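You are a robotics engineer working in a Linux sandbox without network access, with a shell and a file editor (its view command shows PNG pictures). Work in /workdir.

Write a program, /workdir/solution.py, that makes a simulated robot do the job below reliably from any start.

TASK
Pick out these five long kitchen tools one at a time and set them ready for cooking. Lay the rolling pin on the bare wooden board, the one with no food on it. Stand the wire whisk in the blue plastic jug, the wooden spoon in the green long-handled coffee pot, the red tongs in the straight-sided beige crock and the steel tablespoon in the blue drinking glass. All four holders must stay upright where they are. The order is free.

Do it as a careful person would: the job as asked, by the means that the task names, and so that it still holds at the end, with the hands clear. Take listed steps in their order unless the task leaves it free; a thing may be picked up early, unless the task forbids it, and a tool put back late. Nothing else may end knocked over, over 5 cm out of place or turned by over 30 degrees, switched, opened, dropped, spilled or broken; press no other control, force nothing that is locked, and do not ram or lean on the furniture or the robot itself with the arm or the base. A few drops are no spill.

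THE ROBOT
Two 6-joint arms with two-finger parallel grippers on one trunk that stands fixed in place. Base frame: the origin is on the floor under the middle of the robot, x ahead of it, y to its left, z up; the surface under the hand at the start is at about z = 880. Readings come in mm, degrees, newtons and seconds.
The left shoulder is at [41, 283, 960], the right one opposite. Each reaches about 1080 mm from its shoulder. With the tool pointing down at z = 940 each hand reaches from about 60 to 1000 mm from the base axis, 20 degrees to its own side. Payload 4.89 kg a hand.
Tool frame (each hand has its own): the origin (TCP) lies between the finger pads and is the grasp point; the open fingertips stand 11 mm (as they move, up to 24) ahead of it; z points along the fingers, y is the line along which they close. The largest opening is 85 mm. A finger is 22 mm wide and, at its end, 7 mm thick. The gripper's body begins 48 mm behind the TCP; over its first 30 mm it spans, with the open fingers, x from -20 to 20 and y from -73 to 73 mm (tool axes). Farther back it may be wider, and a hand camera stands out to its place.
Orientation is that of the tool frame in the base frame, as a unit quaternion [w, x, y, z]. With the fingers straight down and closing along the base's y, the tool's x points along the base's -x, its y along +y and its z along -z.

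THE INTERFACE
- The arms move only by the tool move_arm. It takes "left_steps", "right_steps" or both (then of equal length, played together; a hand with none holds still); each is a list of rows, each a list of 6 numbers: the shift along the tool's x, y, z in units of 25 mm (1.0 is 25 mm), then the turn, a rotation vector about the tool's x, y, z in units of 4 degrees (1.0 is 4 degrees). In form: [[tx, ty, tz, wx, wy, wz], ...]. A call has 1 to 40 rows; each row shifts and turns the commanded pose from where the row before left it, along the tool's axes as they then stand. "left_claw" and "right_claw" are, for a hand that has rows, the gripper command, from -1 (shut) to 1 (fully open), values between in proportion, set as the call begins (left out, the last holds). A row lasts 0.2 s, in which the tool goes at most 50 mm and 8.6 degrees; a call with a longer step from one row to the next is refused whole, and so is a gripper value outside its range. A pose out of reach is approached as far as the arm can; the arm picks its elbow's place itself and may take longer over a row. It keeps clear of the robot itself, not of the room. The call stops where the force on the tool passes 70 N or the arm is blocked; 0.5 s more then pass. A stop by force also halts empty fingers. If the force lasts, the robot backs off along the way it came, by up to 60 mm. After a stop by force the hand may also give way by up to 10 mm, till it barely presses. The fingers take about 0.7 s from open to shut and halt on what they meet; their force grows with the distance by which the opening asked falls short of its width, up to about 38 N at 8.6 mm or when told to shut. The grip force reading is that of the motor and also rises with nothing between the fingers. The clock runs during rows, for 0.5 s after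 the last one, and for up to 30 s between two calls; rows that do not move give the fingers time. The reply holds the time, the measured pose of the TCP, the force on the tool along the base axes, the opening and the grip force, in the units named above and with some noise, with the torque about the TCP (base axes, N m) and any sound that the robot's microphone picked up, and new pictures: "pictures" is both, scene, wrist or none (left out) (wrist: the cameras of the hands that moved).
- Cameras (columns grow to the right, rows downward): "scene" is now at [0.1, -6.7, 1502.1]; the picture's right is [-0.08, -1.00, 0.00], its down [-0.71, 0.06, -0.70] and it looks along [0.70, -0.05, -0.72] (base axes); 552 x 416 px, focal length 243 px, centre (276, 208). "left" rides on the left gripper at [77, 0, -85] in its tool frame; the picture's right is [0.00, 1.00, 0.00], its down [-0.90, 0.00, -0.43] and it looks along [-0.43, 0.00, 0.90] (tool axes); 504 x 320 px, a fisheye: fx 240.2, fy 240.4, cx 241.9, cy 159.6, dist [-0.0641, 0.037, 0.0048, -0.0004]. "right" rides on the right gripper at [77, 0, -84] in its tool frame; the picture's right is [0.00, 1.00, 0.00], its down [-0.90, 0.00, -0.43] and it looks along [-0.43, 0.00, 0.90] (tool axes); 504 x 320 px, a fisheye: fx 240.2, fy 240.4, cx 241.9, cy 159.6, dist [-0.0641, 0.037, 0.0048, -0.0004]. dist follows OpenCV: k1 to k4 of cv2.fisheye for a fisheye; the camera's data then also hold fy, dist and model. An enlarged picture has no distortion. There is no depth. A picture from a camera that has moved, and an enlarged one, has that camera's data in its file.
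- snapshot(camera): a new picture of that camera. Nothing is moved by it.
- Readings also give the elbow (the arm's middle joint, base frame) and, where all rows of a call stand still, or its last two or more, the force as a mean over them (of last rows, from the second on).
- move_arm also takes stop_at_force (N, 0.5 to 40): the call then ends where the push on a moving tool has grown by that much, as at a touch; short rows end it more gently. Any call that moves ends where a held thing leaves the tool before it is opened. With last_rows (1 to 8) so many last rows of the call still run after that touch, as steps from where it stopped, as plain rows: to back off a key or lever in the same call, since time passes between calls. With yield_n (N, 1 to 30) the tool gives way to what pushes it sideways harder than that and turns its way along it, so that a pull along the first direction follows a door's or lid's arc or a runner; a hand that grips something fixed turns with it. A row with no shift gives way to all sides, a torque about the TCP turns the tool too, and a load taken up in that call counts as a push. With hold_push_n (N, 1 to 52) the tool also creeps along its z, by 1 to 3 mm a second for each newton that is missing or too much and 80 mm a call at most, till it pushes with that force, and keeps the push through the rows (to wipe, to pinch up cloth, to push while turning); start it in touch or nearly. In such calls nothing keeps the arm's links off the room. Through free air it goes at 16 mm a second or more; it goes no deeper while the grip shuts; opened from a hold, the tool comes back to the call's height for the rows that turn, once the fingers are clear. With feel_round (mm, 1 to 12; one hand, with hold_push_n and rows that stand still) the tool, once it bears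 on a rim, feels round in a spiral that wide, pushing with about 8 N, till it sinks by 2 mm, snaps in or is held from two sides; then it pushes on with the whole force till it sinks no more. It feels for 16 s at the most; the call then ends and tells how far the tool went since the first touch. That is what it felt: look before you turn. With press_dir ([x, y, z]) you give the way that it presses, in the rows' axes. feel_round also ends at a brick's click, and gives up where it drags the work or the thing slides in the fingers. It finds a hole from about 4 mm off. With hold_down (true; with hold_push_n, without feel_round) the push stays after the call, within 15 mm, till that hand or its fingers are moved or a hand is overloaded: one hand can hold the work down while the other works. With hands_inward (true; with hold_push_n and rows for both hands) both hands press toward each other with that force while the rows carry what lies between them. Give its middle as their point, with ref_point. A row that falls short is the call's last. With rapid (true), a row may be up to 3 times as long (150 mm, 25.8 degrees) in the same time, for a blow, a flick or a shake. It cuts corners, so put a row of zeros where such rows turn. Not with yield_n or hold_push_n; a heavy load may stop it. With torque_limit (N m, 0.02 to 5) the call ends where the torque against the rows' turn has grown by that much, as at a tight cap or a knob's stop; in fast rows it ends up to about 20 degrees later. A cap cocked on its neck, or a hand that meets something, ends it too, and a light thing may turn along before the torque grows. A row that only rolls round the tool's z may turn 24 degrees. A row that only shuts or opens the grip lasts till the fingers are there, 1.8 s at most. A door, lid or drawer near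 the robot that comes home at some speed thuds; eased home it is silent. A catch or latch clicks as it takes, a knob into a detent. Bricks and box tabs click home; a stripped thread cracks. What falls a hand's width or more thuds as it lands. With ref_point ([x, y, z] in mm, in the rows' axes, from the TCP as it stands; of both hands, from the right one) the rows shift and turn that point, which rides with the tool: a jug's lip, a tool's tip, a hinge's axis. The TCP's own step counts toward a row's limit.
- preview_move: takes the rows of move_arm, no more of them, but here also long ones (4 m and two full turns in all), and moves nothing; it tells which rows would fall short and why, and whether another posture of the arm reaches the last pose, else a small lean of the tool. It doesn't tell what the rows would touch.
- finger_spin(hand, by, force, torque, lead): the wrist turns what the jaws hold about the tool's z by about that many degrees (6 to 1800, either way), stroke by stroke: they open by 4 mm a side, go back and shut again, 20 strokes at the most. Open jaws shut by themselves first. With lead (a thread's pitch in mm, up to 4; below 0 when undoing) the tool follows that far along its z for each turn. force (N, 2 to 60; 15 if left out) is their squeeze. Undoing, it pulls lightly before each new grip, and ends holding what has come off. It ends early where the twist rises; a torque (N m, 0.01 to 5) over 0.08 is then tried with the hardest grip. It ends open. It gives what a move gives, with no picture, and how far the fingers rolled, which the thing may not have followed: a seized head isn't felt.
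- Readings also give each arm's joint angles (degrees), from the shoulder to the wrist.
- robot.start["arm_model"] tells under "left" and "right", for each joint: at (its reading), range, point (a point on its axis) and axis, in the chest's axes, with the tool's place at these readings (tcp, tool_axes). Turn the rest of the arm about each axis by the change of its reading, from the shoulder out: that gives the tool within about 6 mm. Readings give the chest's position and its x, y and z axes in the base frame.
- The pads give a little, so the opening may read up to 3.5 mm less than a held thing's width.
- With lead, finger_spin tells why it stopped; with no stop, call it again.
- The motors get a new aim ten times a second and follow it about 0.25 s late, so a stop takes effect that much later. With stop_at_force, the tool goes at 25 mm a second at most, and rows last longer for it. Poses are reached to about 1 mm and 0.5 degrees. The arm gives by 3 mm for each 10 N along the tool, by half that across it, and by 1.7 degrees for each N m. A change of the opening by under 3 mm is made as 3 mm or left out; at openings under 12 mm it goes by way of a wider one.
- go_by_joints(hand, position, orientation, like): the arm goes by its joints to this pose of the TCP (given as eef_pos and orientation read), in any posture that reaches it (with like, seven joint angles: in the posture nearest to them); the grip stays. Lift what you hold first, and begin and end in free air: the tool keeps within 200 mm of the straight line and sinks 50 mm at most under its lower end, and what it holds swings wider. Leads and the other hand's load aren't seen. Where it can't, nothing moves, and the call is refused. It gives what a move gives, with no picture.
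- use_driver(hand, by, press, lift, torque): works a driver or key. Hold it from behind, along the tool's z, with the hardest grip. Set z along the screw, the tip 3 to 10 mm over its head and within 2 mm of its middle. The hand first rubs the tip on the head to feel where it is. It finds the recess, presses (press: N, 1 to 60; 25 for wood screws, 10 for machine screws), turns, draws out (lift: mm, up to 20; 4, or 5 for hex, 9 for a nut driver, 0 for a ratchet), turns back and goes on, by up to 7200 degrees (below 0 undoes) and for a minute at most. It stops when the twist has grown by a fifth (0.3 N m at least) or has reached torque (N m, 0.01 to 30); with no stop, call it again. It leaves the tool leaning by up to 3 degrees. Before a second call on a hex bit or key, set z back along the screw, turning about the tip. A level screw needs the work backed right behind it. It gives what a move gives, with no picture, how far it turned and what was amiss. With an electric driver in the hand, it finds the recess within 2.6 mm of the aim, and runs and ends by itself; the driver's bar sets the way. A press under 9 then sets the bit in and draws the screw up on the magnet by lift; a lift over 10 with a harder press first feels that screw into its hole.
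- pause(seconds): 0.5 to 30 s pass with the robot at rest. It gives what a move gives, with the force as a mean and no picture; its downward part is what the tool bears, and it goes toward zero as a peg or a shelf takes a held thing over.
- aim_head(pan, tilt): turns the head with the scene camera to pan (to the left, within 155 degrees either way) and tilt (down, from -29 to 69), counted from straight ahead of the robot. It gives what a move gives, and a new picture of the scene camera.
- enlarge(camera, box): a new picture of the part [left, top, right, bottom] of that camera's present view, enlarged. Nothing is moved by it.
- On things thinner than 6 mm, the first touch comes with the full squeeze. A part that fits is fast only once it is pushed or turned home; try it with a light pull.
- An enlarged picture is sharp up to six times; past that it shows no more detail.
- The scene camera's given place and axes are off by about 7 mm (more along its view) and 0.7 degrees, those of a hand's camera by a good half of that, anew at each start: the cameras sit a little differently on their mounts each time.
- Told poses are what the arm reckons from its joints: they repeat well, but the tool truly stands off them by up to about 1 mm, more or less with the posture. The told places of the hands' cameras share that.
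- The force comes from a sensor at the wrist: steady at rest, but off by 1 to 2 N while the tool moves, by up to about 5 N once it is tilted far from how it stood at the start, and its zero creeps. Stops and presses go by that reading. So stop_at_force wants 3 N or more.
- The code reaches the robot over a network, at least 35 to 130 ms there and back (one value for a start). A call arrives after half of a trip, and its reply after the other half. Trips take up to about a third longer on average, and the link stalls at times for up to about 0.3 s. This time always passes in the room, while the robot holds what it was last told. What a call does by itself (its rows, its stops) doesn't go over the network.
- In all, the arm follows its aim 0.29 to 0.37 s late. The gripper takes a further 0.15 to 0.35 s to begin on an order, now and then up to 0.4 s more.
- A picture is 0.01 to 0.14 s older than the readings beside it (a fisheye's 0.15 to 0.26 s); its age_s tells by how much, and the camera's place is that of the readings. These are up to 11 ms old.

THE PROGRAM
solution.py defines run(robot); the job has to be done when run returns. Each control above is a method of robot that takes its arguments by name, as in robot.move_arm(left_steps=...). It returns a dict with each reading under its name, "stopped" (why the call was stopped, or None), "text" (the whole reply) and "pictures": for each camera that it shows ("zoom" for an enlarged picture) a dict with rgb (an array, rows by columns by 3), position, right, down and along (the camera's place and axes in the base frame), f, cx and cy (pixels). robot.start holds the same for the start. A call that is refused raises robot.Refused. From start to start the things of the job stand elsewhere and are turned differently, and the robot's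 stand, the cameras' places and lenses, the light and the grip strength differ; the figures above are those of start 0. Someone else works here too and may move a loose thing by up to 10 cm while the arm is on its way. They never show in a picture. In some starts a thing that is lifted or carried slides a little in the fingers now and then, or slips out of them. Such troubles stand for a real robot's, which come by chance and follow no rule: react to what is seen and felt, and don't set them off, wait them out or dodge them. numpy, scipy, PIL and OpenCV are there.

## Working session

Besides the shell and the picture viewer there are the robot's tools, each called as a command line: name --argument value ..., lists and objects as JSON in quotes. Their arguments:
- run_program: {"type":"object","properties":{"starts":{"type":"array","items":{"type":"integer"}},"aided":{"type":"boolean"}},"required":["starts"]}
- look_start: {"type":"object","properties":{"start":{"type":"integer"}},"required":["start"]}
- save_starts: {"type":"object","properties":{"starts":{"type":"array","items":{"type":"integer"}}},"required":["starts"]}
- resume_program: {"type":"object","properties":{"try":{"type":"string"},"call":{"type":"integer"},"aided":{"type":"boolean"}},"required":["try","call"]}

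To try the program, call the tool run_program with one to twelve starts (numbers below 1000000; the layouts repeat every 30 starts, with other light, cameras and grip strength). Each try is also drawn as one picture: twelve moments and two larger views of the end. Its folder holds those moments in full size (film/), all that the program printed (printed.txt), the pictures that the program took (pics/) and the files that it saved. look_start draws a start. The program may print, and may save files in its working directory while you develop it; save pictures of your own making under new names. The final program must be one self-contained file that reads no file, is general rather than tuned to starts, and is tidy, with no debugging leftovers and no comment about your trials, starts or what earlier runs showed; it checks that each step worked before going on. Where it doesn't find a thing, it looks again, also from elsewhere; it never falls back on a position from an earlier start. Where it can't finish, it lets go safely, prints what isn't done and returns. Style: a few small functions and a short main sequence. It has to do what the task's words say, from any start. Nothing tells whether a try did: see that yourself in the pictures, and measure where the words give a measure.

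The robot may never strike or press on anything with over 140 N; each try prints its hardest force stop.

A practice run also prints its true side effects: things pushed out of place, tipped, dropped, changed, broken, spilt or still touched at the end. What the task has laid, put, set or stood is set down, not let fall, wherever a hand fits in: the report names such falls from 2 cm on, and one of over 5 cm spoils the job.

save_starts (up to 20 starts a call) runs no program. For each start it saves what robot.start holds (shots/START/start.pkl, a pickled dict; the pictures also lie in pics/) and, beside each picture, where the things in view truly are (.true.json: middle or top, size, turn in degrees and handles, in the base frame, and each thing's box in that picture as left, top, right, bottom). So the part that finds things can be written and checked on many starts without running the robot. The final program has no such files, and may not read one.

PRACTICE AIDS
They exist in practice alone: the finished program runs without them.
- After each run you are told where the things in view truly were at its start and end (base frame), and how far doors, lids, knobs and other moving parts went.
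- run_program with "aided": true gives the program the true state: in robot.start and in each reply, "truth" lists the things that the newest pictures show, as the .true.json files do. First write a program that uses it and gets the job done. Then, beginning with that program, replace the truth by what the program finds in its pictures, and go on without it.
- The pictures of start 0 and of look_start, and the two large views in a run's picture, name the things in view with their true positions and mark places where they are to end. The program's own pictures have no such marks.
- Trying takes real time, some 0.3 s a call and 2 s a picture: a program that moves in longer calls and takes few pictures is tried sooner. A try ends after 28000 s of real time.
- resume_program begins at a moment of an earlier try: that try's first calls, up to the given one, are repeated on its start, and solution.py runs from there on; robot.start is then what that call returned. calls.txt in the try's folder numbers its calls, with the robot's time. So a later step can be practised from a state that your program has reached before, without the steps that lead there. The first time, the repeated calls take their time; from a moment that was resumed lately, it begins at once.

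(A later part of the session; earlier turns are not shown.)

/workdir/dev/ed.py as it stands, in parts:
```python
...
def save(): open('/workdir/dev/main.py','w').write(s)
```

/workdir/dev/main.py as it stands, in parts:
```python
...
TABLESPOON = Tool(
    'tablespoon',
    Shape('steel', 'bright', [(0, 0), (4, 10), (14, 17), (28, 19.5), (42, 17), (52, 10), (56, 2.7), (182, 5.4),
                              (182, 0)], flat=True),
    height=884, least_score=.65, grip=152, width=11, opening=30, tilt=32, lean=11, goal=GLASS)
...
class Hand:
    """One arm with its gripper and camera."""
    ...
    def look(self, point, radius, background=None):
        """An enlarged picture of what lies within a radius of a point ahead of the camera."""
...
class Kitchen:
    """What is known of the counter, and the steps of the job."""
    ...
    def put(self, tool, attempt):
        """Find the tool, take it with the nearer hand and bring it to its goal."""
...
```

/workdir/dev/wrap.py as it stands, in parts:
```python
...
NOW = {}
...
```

run_program --starts '[20010,21001,22023,23016,24007,25029,26021,27012,28003,29025,30016,31007]'

```text
start 20010: the program ran to its end; ended at 430 s after 204 calls; force stops 0; side effects: none; picture: runs/025_start20010/film.png
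truly, at the start (base frame, mm): rolling pin middle [615.0, 70.0, 915.0], turned 180.0 degrees; bread board middle [547.0, -506.0, 886.0], turned -76.0 degrees; tablespoon middle [567.0, -279.0, 883.0], turned 113.0 degrees; tumbler top [964.0, 49.0, 890.0], turned 100.0 degrees; tongs middle [654.0, -16.0, 905.0], turned 177.0 degrees; whisk middle [650.0, 145.0, 911.0], turned 180.0 degrees; jug top [690.0, 370.0, 884.0], turned 90.0 degrees; wooden spoon middle [650.0, 1.0, 892.0], turned -179.0 degrees; rakweh top [514.0, 540.0, 884.0], turned -80.0 degrees; measuring jug middle [690.0, 395.0, 945.0], turned 90.0 degrees; round baking tray middle [650.0, 70.0, 894.0], turned 90.0 degrees; coffee pot middle [525.0, 472.0, 955.0], turned -80.0 degrees; dough ball middle [820.0, 325.0, 909.0], turned 90.0 degrees
truly, at the end (base frame, mm): rolling pin middle [553.0, -519.0, 920.0], turned 104.0 degrees; bread board middle [547.0, -506.0, 886.0], turned -76.0 degrees; tablespoon middle [983.0, 54.0, 970.0], turned 146.0 degrees; tumbler top [964.0, 49.0, 890.0], turned 100.0 degrees; tongs middle [850.0, -174.0, 1004.0], turned -15.0 degrees; whisk middle [725.0, 366.0, 1007.0], turned 176.0 degrees; jug top [690.0, 370.0, 884.0], turned 90.0 degrees; wooden spoon middle [556.0, 560.0, 1004.0], turned 27.0 degrees; rakweh top [514.0, 540.0, 884.0], turned -80.0 degrees; coffee pot middle [526.0, 472.0, 955.0], turned -80.0 degrees
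truly, parts that move: coffee mill crank turns from 0 (shut) to 360 (open) degrees: 0 at the start, 0 to 0 on the way, 0 at the end; nutcracker crank turns from 0 (shut) to 1080 (open) degrees: 0 at the start, 0 to 0 on the way, 0 at the end; nutcracker ram slides from 0 (shut) to 31 (open) mm: 0 at the start, 0 to 0 on the way, 0 at the end; citrus press ram slides from 0 (shut) to 75 (open) mm: -0 at the start, -0 to -0 on the way, -0 at the end; top table linen drawer slides from 0 (shut) to 580 (open) mm: 0 at the start, 0 to 0 on the way, 0 at the end; dough press lever turns from 0 (shut) to 85 (open) degrees: -0 at the start, -0 to -0 on the way, -0 at the end; dough press ram slides from 0 (shut) to 86 (open) mm: -0 at the start, -0 to -0 on the way, -0 at the end
All five tools are in their places.

start 21001: the program ran to its end; ended at 444 s after 202 calls; force stops 0; side effects: none; picture: runs/025_start21001/film.png
truly, at the start (base frame, mm): rolling pin middle [665.0, 20.0, 915.0], turned 180.0 degrees; bread board middle [630.0, -350.0, 886.0], turned 180.0 degrees; tablespoon middle [578.0, -240.0, 883.0], turned 90.0 degrees; tumbler top [1011.0, 52.0, 890.0], turned -106.0 degrees; tongs middle [704.0, -66.0, 904.0], turned 177.0 degrees; laban crock top [850.0, -230.0, 886.0], turned 90.0 degrees; whisk middle [708.0, 101.0, 911.0], turned -1.0 degrees; jug top [740.0, 320.0, 884.0], turned 90.0 degrees; wooden spoon middle [700.0, -49.0, 892.0], turned -179.0 degrees; rakweh top [572.0, 488.0, 884.0], turned -102.0 degrees; coffee pot middle [558.0, 421.0, 955.0], turned -102.0 degrees; measuring jug middle [740.0, 345.0, 945.0], turned 90.0 degrees; round baking tray middle [700.0, 20.0, 894.0], turned 90.0 degrees
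truly, at the end (base frame, mm): rolling pin middle [645.0, -346.0, 920.0], turned -168.0 degrees; bread board middle [630.0, -350.0, 886.0], turned -180.0 degrees; tablespoon middle [1018.0, 31.0, 971.0], turned 106.0 degrees; tumbler top [1011.0, 52.0, 890.0], turned -106.0 degrees; tongs middle [900.0, -226.0, 1004.0], turned -11.0 degrees; laban crock top [850.0, -230.0, 886.0], turned 90.0 degrees; whisk middle [773.0, 318.0, 1007.0], turned 178.0 degrees; jug top [739.0, 319.0, 884.0], turned 91.0 degrees; wooden spoon middle [613.0, 510.0, 1005.0], turned 23.0 degrees; rakweh top [572.0, 488.0, 884.0], turned -102.0 degrees
truly, parts that move: coffee mill crank turns from 0 (shut) to 360 (open) degrees: 0 at the start, 0 to 0 on the way, 0 at the end; nutcracker crank turns from 0 (shut) to 1080 (open) degrees: 0 at the start, 0 to 0 on the way, 0 at the end; dough press lever turns from 0 (shut) to 85 (open) degrees: -0 at the start, -0 to -0 on the way, -0 at the end; nutcracker ram slides from 0 (shut) to 31 (open) mm: 0 at the start, 0 to 0 on the way, 0 at the end; citrus press ram slides from 0 (shut) to 75 (open) mm: -0 at the start, -0 to -0 on the way, -0 at the end
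All five tools are in their places.

start 22023: the program ran to its end; ended at 465 s after 231 calls; force stops 0; side effects: none; picture: runs/025_start22023/film.png
truly, at the start (base frame, mm): rolling pin middle [615.0, -30.0, 915.0], turned -180.0 degrees; bread board middle [544.0, -523.0, 886.0], turned -77.0 degrees; tablespoon middle [584.0, -275.0, 883.0], turned 90.0 degrees; tumbler top [906.0, -69.0, 890.0], turned 101.0 degrees; tongs middle [654.0, -116.0, 905.0], turned 177.0 degrees; laban crock top [816.0, -300.0, 886.0], turned 91.0 degrees; whisk middle [650.0, 45.0, 911.0], turned -180.0 degrees; jug top [690.0, 270.0, 884.0], turned 90.0 degrees; wooden spoon middle [650.0, -99.0, 892.0], turned -179.0 degrees; rakweh top [540.0, 270.0, 884.0], turned 90.0 degrees; coffee pot middle [540.0, 339.0, 955.0], turned 90.0 degrees; yoghurt crock middle [816.0, -300.0, 933.0], turned 91.0 degrees; orange half middle [773.0, -425.0, 915.0], turned 90.0 degrees; measuring jug middle [690.0, 295.0, 945.0], turned 90.0 degrees; orange half middle [867.0, -425.0, 915.0], turned 90.0 degrees; lemon half middle [773.0, -520.0, 911.0], turned 90.0 degrees
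truly, at the end (base frame, mm): rolling pin middle [545.0, -526.0, 920.0], turned 103.0 degrees; bread board middle [544.0, -523.0, 886.0], turned -77.0 degrees; tablespoon middle [931.0, -61.0, 976.0], turned 106.0 degrees; tumbler top [906.0, -69.0, 890.0], turned 101.0 degrees; tongs middle [865.0, -304.0, 1004.0], turned -21.0 degrees; laban crock top [816.0, -300.0, 886.0], turned 91.0 degrees; whisk middle [723.0, 272.0, 1007.0], turned -178.0 degrees; jug top [689.0, 270.0, 884.0], turned 90.0 degrees; wooden spoon middle [586.0, 265.0, 1006.0], turned -1.0 degrees; rakweh top [540.0, 270.0, 884.0], turned 90.0 degrees
truly, parts that move: coffee mill crank turns from 0 (shut) to 360 (open) degrees: 0 at the start, 0 to 0 on the way, 0 at the end; nutcracker crank turns from 0 (shut) to 1080 (open) degrees: 0 at the start, 0 to 0 on the way, 0 at the end; nutcracker ram slides from 0 (shut) to 31 (open) mm: 0 at the start, 0 to 0 on the way, 0 at the end; citrus press ram slides from 0 (shut) to 75 (open) mm: -0 at the start, -0 to -0 on the way, -0 at the end; dough press lever turns from 0 (shut) to 85 (open) degrees: -0 at the start, -0 to -0 on the way, -0 at the end
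wooden spoon: stopped in row 5 (left hand): the held thing left the tool; the commanded pose is now the measured one
All five tools are in their places.

start 23016: the program ran to its end; ended at 494 s after 233 calls; force stops 0; side effects: none; picture: runs/025_start23016/film.png
truly, at the start (base frame, mm): rolling pin middle [665.0, -30.0, 915.0], turned 180.0 degrees; bread board middle [630.0, -400.0, 886.0], turned 180.0 degrees; tablespoon middle [554.0, -279.0, 883.0], turned -80.0 degrees; tumbler top [1020.0, -60.0, 890.0], turned 158.0 degrees; tongs middle [704.0, -116.0, 905.0], turned 177.0 degrees; laban crock top [850.0, -280.0, 886.0], turned 90.0 degrees; whisk middle [700.0, 45.0, 911.0], turned 180.0 degrees; jug top [740.0, 270.0, 884.0], turned 90.0 degrees; wooden spoon middle [700.0, -99.0, 892.0], turned -179.0 degrees; rakweh top [607.0, 378.0, 884.0], turned -89.0 degrees; coffee pot middle [609.0, 309.0, 955.0], turned -89.0 degrees; measuring jug middle [740.0, 295.0, 945.0], turned 90.0 degrees; round baking tray middle [700.0, -30.0, 894.0], turned 90.0 degrees; yoghurt crock middle [850.0, -280.0, 933.0], turned 90.0 degrees; orange half middle [823.0, -425.0, 915.0], turned 90.0 degrees; dough ball middle [870.0, 225.0, 909.0], turned 90.0 degrees
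truly, at the end (base frame, mm): rolling pin middle [640.0, -397.0, 920.0], turned -168.0 degrees; bread board middle [630.0, -400.0, 886.0], turned -180.0 degrees; tablespoon middle [1019.0, -39.0, 971.0], turned 97.0 degrees; tumbler top [1020.0, -60.0, 890.0], turned 158.0 degrees; tongs middle [899.0, -283.0, 1004.0], turned -18.0 degrees; laban crock top [850.0, -280.0, 886.0], turned 90.0 degrees; whisk middle [771.0, 273.0, 1007.0], turned -176.0 degrees; jug top [737.0, 270.0, 884.0], turned 90.0 degrees; wooden spoon middle [652.0, 393.0, 1005.0], turned 14.0 degrees; rakweh top [607.0, 378.0, 884.0], turned -89.0 degrees
truly, parts that move: right bowl cupboard door turns from 0 (shut) to 100 (open) degrees: 0 at the start, 0 to 0 on the way, 0 at the end; coffee mill crank turns from 0 (shut) to 360 (open) degrees: 0 at the start, 0 to 0 on the way, 0 at the end; nutcracker crank turns from 0 (shut) to 1080 (open) degrees: 0 at the start, 0 to 0 on the way, 0 at the end; nutcracker ram slides from 0 (shut) to 31 (open) mm: 0 at the start, 0 to 0 on the way, 0 at the end; citrus press ram slides from 0 (shut) to 75 (open) mm: -0 at the start, -0 to -0 on the way, -0 at the end; dough press lever turns from 0 (shut) to 85 (open) degrees: -0 at the start, -0 to -0 on the way, -0 at the end
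whisk: stopped in row 5 (left hand): the held thing left the tool; the commanded pose is now the measured one
All five tools are in their places.

start 24007: the program ran to its end; ended at 472 s after 226 calls; force stops 0; side effects: none; picture: runs/025_start24007/film.png
truly, at the start (base frame, mm): rolling pin middle [565.0, 20.0, 915.0], turned 180.0 degrees; bread board middle [566.0, -405.0, 886.0], turned -84.0 degrees; tablespoon middle [534.0, -225.0, 883.0], turned 90.0 degrees; tumbler top [911.0, -13.0, 890.0], turned 66.0 degrees; tongs middle [604.0, -66.0, 905.0], turned 177.0 degrees; laban crock top [750.0, -230.0, 886.0], turned 90.0 degrees; whisk middle [600.0, 95.0, 911.0], turned 180.0 degrees; jug top [631.0, 366.0, 884.0], turned -93.0 degrees; wooden spoon middle [600.0, -49.0, 892.0], turned -179.0 degrees; rakweh top [480.0, 367.0, 884.0], turned 102.0 degrees; measuring jug middle [630.0, 341.0, 945.0], turned -93.0 degrees; coffee pot middle [466.0, 434.0, 955.0], turned 102.0 degrees; round baking tray middle [600.0, 20.0, 894.0], turned 90.0 degrees; dough ball middle [770.0, 275.0, 909.0], turned 90.0 degrees; dough ball middle [770.0, 350.0, 909.0], turned 90.0 degrees; dough board middle [770.0, 350.0, 886.0], turned -90.0 degrees
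truly, at the end (base frame, mm): rolling pin middle [573.0, -412.0, 920.0], turned 97.0 degrees; bread board middle [566.0, -405.0, 886.0], turned -83.0 degrees; tablespoon middle [935.0, -3.0, 976.0], turned 108.0 degrees; tumbler top [911.0, -13.0, 890.0], turned 66.0 degrees; tongs middle [800.0, -226.0, 1005.0], turned -17.0 degrees; laban crock top [750.0, -230.0, 886.0], turned 90.0 degrees; whisk middle [664.0, 378.0, 1008.0], turned -171.0 degrees; jug top [632.0, 368.0, 884.0], turned -94.0 degrees; wooden spoon middle [523.0, 384.0, 1006.0], turned 12.0 degrees; rakweh top [480.0, 367.0, 884.0], turned 102.0 degrees
truly, parts that move: coffee mill crank turns from 0 (shut) to 360 (open) degrees: 0 at the start, 0 to 0 on the way, 0 at the end; nutcracker crank turns from 0 (shut) to 1080 (open) degrees: 0 at the start, 0 to 0 on the way, 0 at the end; nutcracker ram slides from 0 (shut) to 31 (open) mm: 0 at the start, 0 to 0 on the way, 0 at the end; citrus press ram slides from 0 (shut) to 75 (open) mm: -0 at the start, -0 to -0 on the way, -0 at the end; dough press lever turns from 0 (shut) to 85 (open) degrees: -0 at the start, -0 to -0 on the way, -0 at the end
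whisk: the fingers missed the whisk
All five tools are in their places.

start 25029: the program ran to its end; ended at 595 s after 285 calls; force stops 0; side effects: bench spoon was dropped, not set down; picture: runs/025_start25029/film.png
truly, at the start (base frame, mm): rolling pin middle [615.0, 20.0, 915.0], turned 180.0 degrees; bread board middle [529.0, -538.0, 886.0], turned 89.0 degrees; tablespoon middle [584.0, -225.0, 883.0], turned 90.0 degrees; tumbler top [962.0, 33.0, 890.0], turned 162.0 degrees; tongs middle [654.0, -66.0, 905.0], turned 177.0 degrees; laban crock top [800.0, -230.0, 886.0], turned 90.0 degrees; whisk middle [650.0, 95.0, 911.0], turned 180.0 degrees; jug top [690.0, 320.0, 884.0], turned 90.0 degrees; wooden spoon middle [650.0, -49.0, 892.0], turned -179.0 degrees; rakweh top [515.0, 445.0, 884.0], turned 100.0 degrees; measuring jug middle [690.0, 345.0, 945.0], turned 90.0 degrees; round baking tray middle [650.0, 20.0, 894.0], turned 90.0 degrees; coffee pot middle [503.0, 512.0, 955.0], turned 100.0 degrees; dough ball middle [820.0, 275.0, 909.0], turned 90.0 degrees; yoghurt crock middle [800.0, -230.0, 933.0], turned 90.0 degrees; dough ball middle [820.0, 350.0, 909.0], turned 90.0 degrees
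truly, at the end (base frame, mm): rolling pin middle [523.0, -547.0, 920.0], turned 89.0 degrees; bread board middle [529.0, -538.0, 886.0], turned 89.0 degrees; tablespoon middle [1084.0, -48.0, 882.0], turned 151.0 degrees; tumbler top [962.0, 33.0, 890.0], turned 163.0 degrees; tongs middle [849.0, -235.0, 1004.0], turned -21.0 degrees; laban crock top [800.0, -230.0, 886.0], turned 90.0 degrees; whisk middle [721.0, 321.0, 1007.0], turned -178.0 degrees; jug top [687.0, 319.0, 884.0], turned 91.0 degrees; wooden spoon middle [558.0, 461.0, 1004.0], turned 23.0 degrees; rakweh top [515.0, 445.0, 884.0], turned 100.0 degrees; coffee pot middle [503.0, 513.0, 955.0], turned 100.0 degrees
truly, parts that move: coffee mill crank turns from 0 (shut) to 360 (open) degrees: 0 at the start, 0 to 0 on the way, 0 at the end; nutcracker crank turns from 0 (shut) to 1080 (open) degrees: 0 at the start, 0 to 0 on the way, 0 at the end; nutcracker ram slides from 0 (shut) to 31 (open) mm: 0 at the start, 0 to 0 on the way, 0 at the end; citrus press ram slides from 0 (shut) to 75 (open) mm: -0 at the start, -0 to -0 on the way, -0 at the end; top table linen drawer slides from 0 (shut) to 580 (open) mm: 0 at the start, 0 to 0 on the way, 0 at the end; dough press ram slides from 0 (shut) to 86 (open) mm: -0 at the start, -0 to -0 on the way, -0 at the end
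tablespoon: stopped in row 4 (right hand): the held thing left the tool; the commanded pose is now the measured one
tablespoon: the tablespoon is not in sight
tablespoon: the tablespoon is not in sight
tablespoon: the tablespoon is not in sight
tablespoon: the tablespoon is not in sight
tablespoon: the tablespoon is not in sight
whisk: the fingers missed the whisk
Not done: the tablespoon is not seen at the blue glass.

start 26021: the program ran to its end; ended at 442 s after 204 calls; force stops 0; side effects: none; picture: runs/025_start26021/film.png
truly, at the start (base frame, mm): rolling pin middle [615.0, -30.0, 915.0], turned -180.0 degrees; bread board middle [581.0, -484.0, 886.0], turned -83.0 degrees; tablespoon middle [584.0, -275.0, 883.0], turned 90.0 degrees; tumbler top [949.0, -51.0, 890.0], turned 52.0 degrees; tongs middle [654.0, -116.0, 905.0], turned 177.0 degrees; laban crock top [800.0, -280.0, 886.0], turned 90.0 degrees; whisk middle [650.0, 45.0, 911.0], turned -180.0 degrees; jug top [690.0, 270.0, 884.0], turned 90.0 degrees; wooden spoon middle [650.0, -99.0, 892.0], turned -179.0 degrees; rakweh top [540.0, 270.0, 884.0], turned 90.0 degrees; coffee pot middle [540.0, 339.0, 955.0], turned 90.0 degrees; measuring jug middle [690.0, 295.0, 945.0], turned 90.0 degrees; round baking tray middle [650.0, -30.0, 894.0], turned 90.0 degrees; orange half middle [773.0, -425.0, 915.0], turned 90.0 degrees; yoghurt crock middle [800.0, -280.0, 933.0], turned 90.0 degrees; dough ball middle [820.0, 225.0, 909.0], turned 90.0 degrees
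truly, at the end (base frame, mm): rolling pin middle [582.0, -487.0, 920.0], turned 97.0 degrees; bread board middle [581.0, -484.0, 886.0], turned -83.0 degrees; tablespoon middle [975.0, -45.0, 977.0], turned 104.0 degrees; tumbler top [949.0, -51.0, 890.0], turned 52.0 degrees; tongs middle [849.0, -289.0, 1004.0], turned -26.0 degrees; laban crock top [800.0, -280.0, 886.0], turned 90.0 degrees; whisk middle [723.0, 268.0, 1007.0], turned 178.0 degrees; jug top [688.0, 270.0, 884.0], turned 90.0 degrees; wooden spoon middle [586.0, 271.0, 1006.0], turned -1.0 degrees; rakweh top [540.0, 270.0, 884.0], turned 90.0 degrees
truly, parts that move: coffee mill crank turns from 0 (shut) to 360 (open) degrees: 0 at the start, 0 to 0 on the way, 0 at the end; nutcracker crank turns from 0 (shut) to 1080 (open) degrees: 0 at the start, 0 to 0 on the way, 0 at the end; nutcracker ram slides from 0 (shut) to 31 (open) mm: 0 at the start, 0 to 0 on the way, 0 at the end; citrus press ram slides from 0 (shut) to 75 (open) mm: -0 at the start, -0 to -0 on the way, -0 at the end; dough press lever turns from 0 (shut) to 85 (open) degrees: -0 at the start, -0 to -0 on the way, -0 at the end
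All five tools are in their places.

start 27012: the program ran to its end; ended at 420 s after 202 calls; force stops 0; side effects: none; picture: runs/025_start27012/film.png
truly, at the start (base frame, mm): rolling pin middle [665.0, 70.0, 915.0], turned 180.0 degrees; bread board middle [570.0, -357.0, 886.0], turned -92.0 degrees; tablespoon middle [634.0, -175.0, 883.0], turned 90.0 degrees; tumbler top [1018.0, 82.0, 890.0], turned 121.0 degrees; tongs middle [704.0, -16.0, 905.0], turned 177.0 degrees; laban crock top [850.0, -180.0, 886.0], turned 90.0 degrees; whisk middle [700.0, 145.0, 911.0], turned 180.0 degrees; jug top [733.0, 389.0, 884.0], turned 103.0 degrees; wooden spoon middle [700.0, 1.0, 892.0], turned -179.0 degrees; rakweh top [586.0, 418.0, 884.0], turned 90.0 degrees; coffee pot middle [586.0, 487.0, 955.0], turned 90.0 degrees; measuring jug middle [727.0, 413.0, 945.0], turned 103.0 degrees; orange half middle [823.0, -325.0, 915.0], turned 90.0 degrees; yoghurt crock middle [850.0, -180.0, 933.0], turned 90.0 degrees; round baking tray middle [700.0, 70.0, 894.0], turned 90.0 degrees; lemon half middle [823.0, -420.0, 911.0], turned 90.0 degrees
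truly, at the end (base frame, mm): rolling pin middle [569.0, -362.0, 920.0], turned 88.0 degrees; bread board middle [570.0, -357.0, 886.0], turned -92.0 degrees; tablespoon middle [1029.0, 65.0, 971.0], turned 121.0 degrees; tumbler top [1018.0, 82.0, 890.0], turned 121.0 degrees; tongs middle [900.0, -175.0, 1004.0], turned -15.0 degrees; laban crock top [850.0, -180.0, 886.0], turned 90.0 degrees; whisk middle [765.0, 397.0, 1007.0], turned -166.0 degrees; jug top [732.0, 389.0, 884.0], turned 103.0 degrees; wooden spoon middle [630.0, 432.0, 1003.0], turned 18.0 degrees; rakweh top [586.0, 418.0, 884.0], turned 90.0 degrees
truly, parts that move: coffee mill crank turns from 0 (shut) to 360 (open) degrees: 0 at the start, 0 to 0 on the way, 0 at the end; nutcracker crank turns from 0 (shut) to 1080 (open) degrees: 0 at the start, 0 to 0 on the way, 0 at the end; nutcracker ram slides from 0 (shut) to 31 (open) mm: 0 at the start, 0 to 0 on the way, 0 at the end; citrus press ram slides from 0 (shut) to 75 (open) mm: -0 at the start, -0 to -0 on the way, -0 at the end; dough press lever turns from 0 (shut) to 85 (open) degrees: -0 at the start, -0 to -0 on the way, -0 at the end
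All five tools are in their places.

start 28003: the program ran to its end; ended at 450 s after 206 calls; force stops 0; side effects: none; picture: runs/025_start28003/film.png
truly, at the start (base frame, mm): rolling pin middle [565.0, 20.0, 915.0], turned 180.0 degrees; bread board middle [530.0, -350.0, 886.0], turned 180.0 degrees; tablespoon middle [534.0, -225.0, 883.0], turned 90.0 degrees; tumbler top [907.0, -19.0, 890.0], turned 45.0 degrees; tongs middle [604.0, -66.0, 905.0], turned 177.0 degrees; laban crock top [750.0, -230.0, 886.0], turned 90.0 degrees; whisk middle [600.0, 95.0, 911.0], turned 180.0 degrees; jug top [640.0, 320.0, 884.0], turned 90.0 degrees; wooden spoon middle [600.0, -49.0, 892.0], turned -179.0 degrees; measuring jug middle [640.0, 345.0, 945.0], turned 90.0 degrees; yoghurt crock middle [750.0, -230.0, 933.0], turned 90.0 degrees; orange half middle [723.0, -375.0, 915.0], turned 90.0 degrees; coffee pot middle [500.0, 515.0, 955.0], turned 8.0 degrees; round baking tray middle [600.0, 20.0, 894.0], turned 90.0 degrees; dough ball middle [770.0, 275.0, 909.0], turned 90.0 degrees; dough ball middle [770.0, 350.0, 909.0], turned 90.0 degrees
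truly, at the end (base frame, mm): rolling pin middle [530.0, -348.0, 920.0], turned -168.0 degrees; bread board middle [530.0, -350.0, 886.0], turned 180.0 degrees; tablespoon middle [934.0, -15.0, 977.0], turned 111.0 degrees; tumbler top [907.0, -19.0, 890.0], turned 45.0 degrees; tongs middle [799.0, -237.0, 1004.0], turned -23.0 degrees; laban crock top [750.0, -230.0, 886.0], turned 90.0 degrees; whisk middle [673.0, 321.0, 1007.0], turned -178.0 degrees; jug top [639.0, 320.0, 884.0], turned 90.0 degrees; wooden spoon middle [474.0, 524.0, 1005.0], turned 33.0 degrees; rakweh top [432.0, 506.0, 884.0], turned 8.0 degrees; coffee pot middle [500.0, 515.0, 955.0], turned 8.0 degrees
truly, parts that move: coffee mill crank turns from 0 (shut) to 360 (open) degrees: 0 at the start, 0 to 0 on the way, 0 at the end; nutcracker crank turns from 0 (shut) to 1080 (open) degrees: 0 at the start, 0 to 0 on the way, 0 at the end; nutcracker ram slides from 0 (shut) to 31 (open) mm: 0 at the start, 0 to 0 on the way, 0 at the end; citrus press ram slides from 0 (shut) to 75 (open) mm: -0 at the start, -0 to -0 on the way, -0 at the end; dough press lever turns from 0 (shut) to 85 (open) degrees: -0 at the start, -0 to -0 on the way, -0 at the end; dough press ram slides from 0 (shut) to 86 (open) mm: -0 at the start, -0 to -0 on the way, -0 at the end
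All five tools are in their places.

start 29025: the program ran to its end; ended at 426 s after 202 calls; force stops 0; side effects: none; picture: runs/025_start29025/film.png
truly, at the start (base frame, mm): rolling pin middle [665.0, 20.0, 915.0], turned -180.0 degrees; bread board middle [630.0, -350.0, 886.0], turned -180.0 degrees; tablespoon middle [634.0, -225.0, 883.0], turned 90.0 degrees; tumbler top [979.0, 19.0, 890.0], turned 107.0 degrees; tongs middle [704.0, -67.0, 904.0], turned 177.0 degrees; laban crock top [850.0, -230.0, 886.0], turned 90.0 degrees; whisk middle [697.0, 116.0, 911.0], turned -176.0 degrees; jug top [740.0, 320.0, 884.0], turned 90.0 degrees; wooden spoon middle [700.0, -49.0, 892.0], turned -179.0 degrees; rakweh top [560.0, 317.0, 884.0], turned 97.0 degrees; yoghurt crock middle [850.0, -230.0, 933.0], turned 90.0 degrees; orange half middle [823.0, -375.0, 915.0], turned 90.0 degrees; coffee pot middle [551.0, 385.0, 955.0], turned 97.0 degrees; lemon half middle [823.0, -470.0, 911.0], turned 90.0 degrees; orange half middle [917.0, -375.0, 915.0], turned 90.0 degrees; measuring jug middle [740.0, 345.0, 945.0], turned 90.0 degrees
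truly, at the end (base frame, mm): rolling pin middle [642.0, -344.0, 920.0], turned -168.0 degrees; bread board middle [630.0, -350.0, 886.0], turned -180.0 degrees; tablespoon middle [1004.0, 29.0, 976.0], turned 98.0 degrees; tumbler top [979.0, 19.0, 890.0], turned 107.0 degrees; tongs middle [899.0, -235.0, 1004.0], turned -20.0 degrees; laban crock top [850.0, -230.0, 886.0], turned 91.0 degrees; whisk middle [773.0, 317.0, 1007.0], turned 176.0 degrees; jug top [738.0, 320.0, 884.0], turned 91.0 degrees; wooden spoon middle [606.0, 319.0, 1006.0], turned 3.0 degrees; rakweh top [560.0, 317.0, 884.0], turned 98.0 degrees
truly, parts that move: coffee mill crank turns from 0 (shut) to 360 (open) degrees: 0 at the start, 0 to 0 on the way, 0 at the end; nutcracker crank turns from 0 (shut) to 1080 (open) degrees: 0 at the start, 0 to 0 on the way, 0 at the end; nutcracker ram slides from 0 (shut) to 31 (open) mm: 0 at the start, 0 to 0 on the way, 0 at the end; citrus press ram slides from 0 (shut) to 75 (open) mm: -0 at the start, -0 to -0 on the way, -0 at the end; dough press lever turns from 0 (shut) to 85 (open) degrees: -0 at the start, -0 to -0 on the way, -0 at the end
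All five tools are in their places.

start 30016: the program ran to its end; ended at 438 s after 204 calls; force stops 0; side effects: none; picture: runs/025_start30016/film.png
truly, at the start (base frame, mm): rolling pin middle [665.0, 70.0, 915.0], turned 180.0 degrees; bread board middle [599.0, -461.0, 886.0], turned 90.0 degrees; tablespoon middle [726.0, -266.0, 883.0], turned 9.0 degrees; tumbler top [998.0, 37.0, 890.0], turned -48.0 degrees; tongs middle [704.0, -16.0, 905.0], turned 177.0 degrees; laban crock top [850.0, -180.0, 886.0], turned 90.0 degrees; whisk middle [700.0, 145.0, 911.0], turned 180.0 degrees; jug top [735.0, 395.0, 884.0], turned 100.0 degrees; wooden spoon middle [700.0, 1.0, 892.0], turned -179.0 degrees; rakweh top [590.0, 370.0, 884.0], turned 90.0 degrees; coffee pot middle [590.0, 439.0, 955.0], turned 90.0 degrees; measuring jug middle [731.0, 419.0, 945.0], turned 100.0 degrees; round baking tray middle [700.0, 70.0, 894.0], turned 90.0 degrees; orange half middle [823.0, -325.0, 915.0], turned 90.0 degrees
truly, at the end (base frame, mm): rolling pin middle [592.0, -476.0, 920.0], turned 90.0 degrees; bread board middle [599.0, -461.0, 886.0], turned 90.0 degrees; tablespoon middle [1022.0, 32.0, 976.0], turned 107.0 degrees; tumbler top [998.0, 37.0, 890.0], turned -48.0 degrees; tongs middle [900.0, -176.0, 1004.0], turned -14.0 degrees; laban crock top [850.0, -180.0, 886.0], turned 90.0 degrees; whisk middle [768.0, 401.0, 1007.0], turned -169.0 degrees; jug top [734.0, 395.0, 884.0], turned 99.0 degrees; wooden spoon middle [636.0, 371.0, 1005.0], turned 8.0 degrees; rakweh top [590.0, 370.0, 884.0], turned 90.0 degrees
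truly, parts that move: coffee mill crank turns from 0 (shut) to 360 (open) degrees: 0 at the start, 0 to 0 on the way, 0 at the end; nutcracker crank turns from 0 (shut) to 1080 (open) degrees: 0 at the start, 0 to 0 on the way, 0 at the end; nutcracker ram slides from 0 (shut) to 31 (open) mm: 0 at the start, 0 to 0 on the way, 0 at the end; citrus press ram slides from 0 (shut) to 75 (open) mm: -0 at the start, -0 to -0 on the way, -0 at the end; dough press lever turns from 0 (shut) to 85 (open) degrees: -0 at the start, -0 to -0 on the way, -0 at the end
All five tools are in their places.

start 31007: the program ran to its end; ended at 483 s after 235 calls; force stops 0; side effects: none; picture: runs/025_start31007/film.png
truly, at the start (base frame, mm): rolling pin middle [615.0, 20.0, 915.0], turned 180.0 degrees; bread board middle [560.0, -535.0, 886.0], turned -118.0 degrees; tablespoon middle [584.0, -225.0, 883.0], turned 90.0 degrees; tumbler top [961.0, 47.0, 890.0], turned -60.0 degrees; tongs middle [654.0, -66.0, 905.0], turned 177.0 degrees; whisk middle [650.0, 95.0, 911.0], turned 180.0 degrees; jug top [689.0, 420.0, 884.0], turned 91.0 degrees; wooden spoon middle [650.0, -49.0, 892.0], turned -179.0 degrees; rakweh top [540.0, 320.0, 884.0], turned 90.0 degrees; coffee pot middle [540.0, 389.0, 955.0], turned 90.0 degrees; yoghurt crock middle [800.0, -230.0, 933.0], turned 90.0 degrees; round baking tray middle [650.0, 20.0, 894.0], turned 90.0 degrees; orange half middle [773.0, -375.0, 915.0], turned 90.0 degrees
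truly, at the end (base frame, mm): rolling pin middle [555.0, -546.0, 920.0], turned 62.0 degrees; bread board middle [560.0, -535.0, 886.0], turned -118.0 degrees; tablespoon middle [987.0, 55.0, 977.0], turned 107.0 degrees; tumbler top [962.0, 46.0, 890.0], turned -60.0 degrees; tongs middle [849.0, -235.0, 1004.0], turned -21.0 degrees; whisk middle [722.0, 424.0, 1008.0], turned -169.0 degrees; jug top [689.0, 420.0, 884.0], turned 92.0 degrees; wooden spoon middle [586.0, 324.0, 1006.0], turned 4.0 degrees; rakweh top [540.0, 320.0, 884.0], turned 90.0 degrees
truly, parts that move: coffee mill crank turns from 0 (shut) to 360 (open) degrees: 0 at the start, 0 to 0 on the way, 0 at the end; nutcracker crank turns from 0 (shut) to 1080 (open) degrees: 0 at the start, 0 to 0 on the way, 0 at the end; nutcracker ram slides from 0 (shut) to 31 (open) mm: 0 at the start, 0 to 0 on the way, 0 at the end; dough press lever turns from 0 (shut) to 85 (open) degrees: -0 at the start, -0 to -0 on the way, -0 at the end; citrus press ram slides from 0 (shut) to 75 (open) mm: -0 at the start, -0 to -0 on the way, -0 at the end; top table linen drawer slides from 0 (shut) to 580 (open) mm: 0 at the start, 0 to 0 on the way, 0 at the end
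wooden spoon: stopped in row 5 (left hand): the held thing left the tool; the commanded pose is now the measured one
All five tools are in their places.
```

```bash
cd /workdir
d=runs/025_start25029; cat $d/printed.txt; sed -n 18,50p $d/calls.txt; ls $d/pics | head -30; ls $d/film; diff dev/main.py solution.py && echo same
```

```text
tablespoon: stopped in row 4 (right hand): the held thing left the tool; the commanded pose is now the measured one
tablespoon: the tablespoon is not in sight
tablespoon: the tablespoon is not in sight
tablespoon: the tablespoon is not in sight
tablespoon: the tablespoon is not in sight
tablespoon: the tablespoon is not in sight
whisk: the fingers missed the whisk
Not done: the tablespoon is not seen at the blue glass.
18 33.2 s move_arm
19 35.8 s move_arm
20 38.5 s move_arm
21 39.9 s move_arm
22 41.9 s move_arm
23 44.1 s move_arm
24 46.2 s move_arm
25 48.7 s move_arm
26 53.7 s move_arm
27 56.4 s move_arm
28 58.0 s move_arm
29 58.1 s enlarge
30 59.7 s move_arm
31 61.4 s move_arm
32 62.9 s move_arm
33 64.3 s move_arm
34 67.1 s move_arm
35 68.7 s move_arm
36 70.7 s move_arm
37 72.8 s move_arm
38 74.6 s move_arm
39 76.4 s move_arm
40 77.8 s move_arm
41 82.0 s move_arm
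42 85.2 s move_arm
43 85.3 s enlarge
44 88.1 s move_arm
45 88.2 s enlarge
46 91.5 s move_arm
47 91.6 s enlarge
48 94.5 s move_arm
49 94.6 s enlarge
50 101.3 s move_arm
000_left.json
000_left.png
000_right.json
000_right.png
000_scene.json
000_scene.png
006_zoom.json
006_zoom.png
007_zoom.json
007_zoom.png
010_zoom.json
010_zoom.png
012_zoom.json
012_zoom.png
015_zoom.json
015_zoom.png
017_zoom.json
017_zoom.png
021_zoom.json
021_zoom.png
037_zoom.json
037_zoom.png
055_zoom.json
055_zoom.png
058_zoom.json
058_zoom.png
060_zoom.json
060_zoom.png
063_zoom.json
063_zoom.png
00_0s.png
01_29s.png
02_56s.png
03_82s.png
04_108s.png
05_139s.png
06_190s.png
07_243s.png
08_306s.png
09_385s.png
10_486s.png
11_595s.png
same
```

View /workdir/runs/025_start25029/film.png

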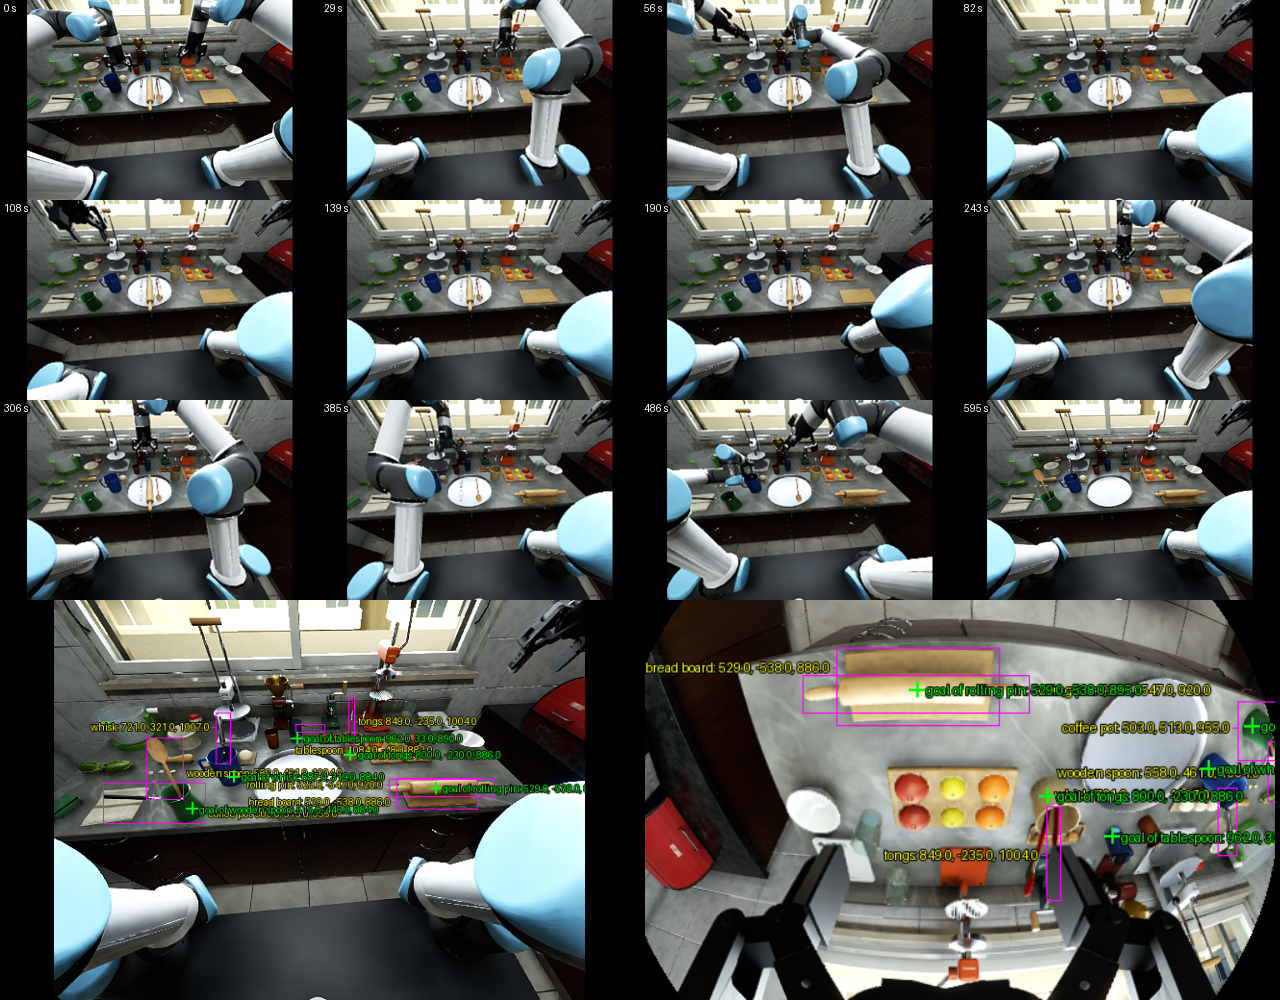

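```bash
cd /workdir; cat > dev/exp.py <<'EOF'

def run(robot):
    r = robot.start
    print({k: r[k] for k in ('time', 'right_eef_pos', 'right_orientation', 'right_grip_width', 'right_grip_force', 'right_ft_force', 'stopped')})
    a, b = robot.snapshot(camera='left'), robot.snapshot(camera='right')
    class P:
        Refused = robot.Refused; start = {**robot.start, **b, 'pictures': {**a['pictures'], **b['pictures']}}
        move_arm = staticmethod(robot.move_arm); enlarge = staticmethod(robot.enlarge)
    h = Hand(P, 'right', -1); w = Hand(P, 'left', 1)
    print(h.position, h.angles)
    w.look(np.array([962, 33, 1050.]), 210)
    for t in a['truth'] + b['truth']:
        if t['name'] in ('tablespoon', 'tumbler') or 'mill' in t['name'] or 'nutcr' in t['name']: print(t)
EOF
cat dev/main.py dev/exp.py > solution.py; python3 -c "import solution"
```

```text
(no output)
```

resume_program --try "025_start25029" --call 31 --aided true

```text
start 25029: the program ran to its end; ended at 62 s after 3 calls; force stops 0; side effects: bench spoon is still touched; picture: runs/026_start25029/film.png
truly, at the start (base frame, mm): rolling pin middle [615.0, 20.0, 915.0], turned 180.0 degrees; bread board middle [529.0, -538.0, 886.0], turned 89.0 degrees; tablespoon middle [584.0, -225.0, 883.0], turned 90.0 degrees; tumbler top [962.0, 33.0, 890.0], turned 162.0 degrees; tongs middle [654.0, -66.0, 905.0], turned 177.0 degrees; laban crock top [800.0, -230.0, 886.0], turned 90.0 degrees; whisk middle [650.0, 95.0, 911.0], turned 180.0 degrees; jug top [690.0, 320.0, 884.0], turned 90.0 degrees; wooden spoon middle [650.0, -49.0, 892.0], turned -179.0 degrees; rakweh top [515.0, 445.0, 884.0], turned 100.0 degrees; measuring jug middle [690.0, 345.0, 945.0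], turned 90.0 degrees; round baking tray middle [650.0, 20.0, 894.0], turned 90.0 degrees; coffee pot middle [503.0, 512.0, 955.0], turned 100.0 degrees; dough ball middle [820.0, 275.0, 909.0], turned 90.0 degrees; yoghurt crock middle [800.0, -230.0, 933.0], turned 90.0 degrees; dough ball middle [820.0, 350.0, 909.0], turned 90.0 degrees
truly, at the end (base frame, mm): rolling pin middle [615.0, 20.0, 915.0], turned 180.0 degrees; bread board middle [529.0, -538.0, 886.0], turned 89.0 degrees; tablespoon middle [990.0, 44.0, 1173.0], turned 109.0 degrees; tumbler top [962.0, 33.0, 890.0], turned 162.0 degrees; tongs middle [654.0, -66.0, 904.0], turned 177.0 degrees; whisk middle [650.0, 95.0, 911.0], turned 180.0 degrees; jug top [690.0, 320.0, 884.0], turned 90.0 degrees; wooden spoon middle [650.0, -49.0, 892.0], turned -179.0 degrees; coffee mill crank middle [1120.0, 29.0, 1057.0], turned to 0.0 degrees (shut 0.0, open 360.0); drinking glass middle [961.0, 33.0, 933.0], turned 162.0 degrees; nutcracker crank middle [1100.0, -207.0, 1068.0], turned to 0.0 degrees (shut 0.0, open 1080.0); coffee bean beaker middle [920.0, 149.0, 923.0], turned -90.0 degrees; nutcracker ram middle [1100.0, -170.0, 984.0], slid to 0.0 (shut 0.0, open 31.0); dough press lever middle [1110.0, 350.0, 1261.0], turned to -0.0 degrees (shut 0.0, open 85.0); walnut middle [950.0, -118.0, 900.0], turned 90.0 degrees; measuring jug middle [690.0, 345.0, 945.0], turned 90.0 degrees
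truly, parts that move: coffee mill crank turns from 0 (shut) to 360 (open) degrees: 0 at the start, 0 to 0 on the way, 0 at the end; nutcracker crank turns from 0 (shut) to 1080 (open) degrees: 0 at the start, 0 to 0 on the way, 0 at the end; nutcracker ram slides from 0 (shut) to 31 (open) mm: 0 at the start, 0 to 0 on the way, 0 at the end; dough press lever turns from 0 (shut) to 85 (open) degrees: -0 at the start, -0 to -0 on the way, -0 at the end
{'time': 61.4, 'right_eef_pos': [957.0, 32.3, 1234.8], 'right_orientation': [0.456, -0.146, 0.874, 0.078], 'right_grip_width': 10.4, 'right_grip_force': 26.5, 'right_ft_force': [-0.6, 1.8, 1.0], 'stopped': None}
[ 957.    32.3 1234.8] (np.float64(19.06272229601913), np.float64(55.13649246270118))
{'name': 'tablespoon', 'centre': [990.0, 44.0, 1173.0], 'size': [39.0, 176.0, 7.0], 'yaw': 109.0, 'tilt': 100, 'foot_top_z': [1086.0, 1261.0]}
{'name': 'tumbler', 'top': [962.0, 33.0, 890.0], 'size': [42.0, 42.0], 'yaw': 162.0}
{'name': 'coffee mill crank', 'centre': [1120.0, 29.0, 1057.0], 'handles': [[1120.0, 4.0, 1092.0]], 'moves': 'turns', 'axis': [0.0, 1.0, 0.0], 'pivot': [1120.0, 50.0, 1016.0], 'now': 0.0, 'shut_open': [0.0, 360.0]}
{'name': 'nutcracker crank', 'centre': [1100.0, -207.0, 1068.0], 'handles': [[1100.0, -236.0, 1093.0]], 'moves': 'turns', 'axis': [0.0, 0.0, -1.0], 'pivot': [1100.0, -170.0, 1050.0], 'now': 0.0, 'shut_open': [0.0, 1080.0]}
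{'name': 'nutcracker ram', 'centre': [1100.0, -170.0, 984.0], 'moves': 'slides', 'axis': [0.0, 0.0, -1.0], 'now': 0.0, 'shut_open': [0.0, 31.0]}
{'name': 'tablespoon', 'centre': [990.0, 44.0, 1173.0], 'size': [39.0, 176.0, 7.0], 'yaw': 109.0, 'tilt': 100, 'foot_top_z': [1086.0, 1261.0]}
{'name': 'tumbler', 'top': [962.0, 33.0, 890.0], 'size': [42.0, 42.0], 'yaw': 162.0}
{'name': 'coffee mill crank', 'centre': [1120.0, 29.0, 1057.0], 'handles': [[1120.0, 4.0, 1092.0]], 'moves': 'turns', 'axis': [0.0, 1.0, 0.0], 'pivot': [1120.0, 50.0, 1016.0], 'now': 0.0, 'shut_open': [0.0, 360.0]}
{'name': 'nutcracker crank', 'centre': [1100.0, -207.0, 1068.0], 'handles': [[1100.0, -236.0, 1093.0]], 'moves': 'turns', 'axis': [0.0, 0.0, -1.0], 'pivot': [1100.0, -170.0, 1050.0], 'now': 0.0, 'shut_open': [0.0, 1080.0]}
{'name': 'nutcracker ram', 'centre': [1100.0, -170.0, 984.0], 'moves': 'slides', 'axis': [0.0, 0.0, -1.0], 'now': 0.0, 'shut_open': [0.0, 31.0]}
```

```bash
cd /workdir; ls runs/026_start25029/pics; python3 - <<'EOF'
from PIL import Image
import glob
fs=sorted(glob.glob('runs/026_start25029/pics/*.png'))[-3:]; print(fs)
ims=[Image.open(f).convert('RGB') for f in fs]; ims=[i.resize((int(i.width*520/i.height),520)) for i in ims]
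ims=ims[1:]
W=sum(i.width for i in ims); o=Image.new('RGB',(W,520)); x=0
for i in ims: o.paste(i,(x,0)); x+=i.width
o.save('view/a.png')
EOF
```

```text
041_left.json
041_left.png
043_right.json
043_right.png
044_zoom.json
044_zoom.png
['runs/026_start25029/pics/041_left.png', 'runs/026_start25029/pics/043_right.png', 'runs/026_start25029/pics/044_zoom.png']
```

View /workdir/view/a.png

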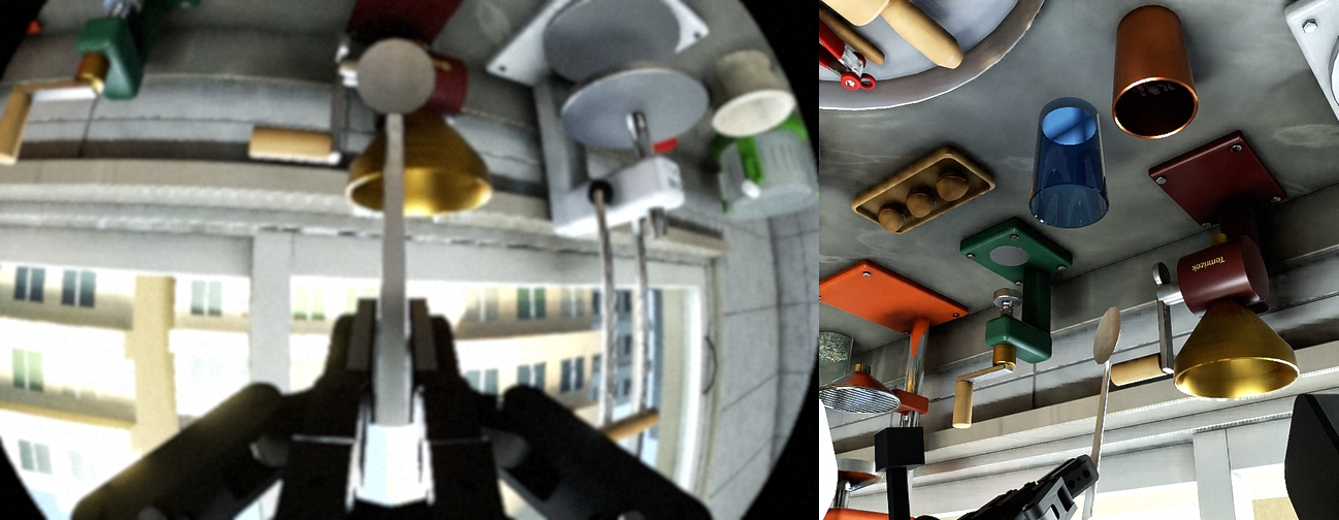

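```bash
cd /workdir; cat > dev/exp.py <<'EOF'

_play = Hand.play
def play(self, rows, opening=None, touch=None):
    try: return _play(self, rows, opening, touch)
    finally:
        if self.width < 14:
            r = self.robot.r.snapshot(camera=self.side)
            for t in r.get('truth') or []:
                if t['name'] == 'tablespoon':
                    c = (np.array(t['centre']) - self.position) @ self.rotation
                    ft = t.get('foot_top_z'); print(NOW['n'], NOW['t'], 'w', self.width, 'hand', self.position, np.round(self.angles, 1), 'centre in hand', c.round(1), 'dist', np.linalg.norm(c).round(1), t['yaw'], t.get('tilt'), ft, t['centre'])
Hand.play = play
def _run(robot):
    k = Kitchen(robot)
    try: k.put(TABLESPOON, 0)
    except Setback as e: print(e)
EOF
cat dev/main.py dev/wrap.py dev/exp.py > solution.py; python3 -c "import solution"
```

```text
(no output)
```

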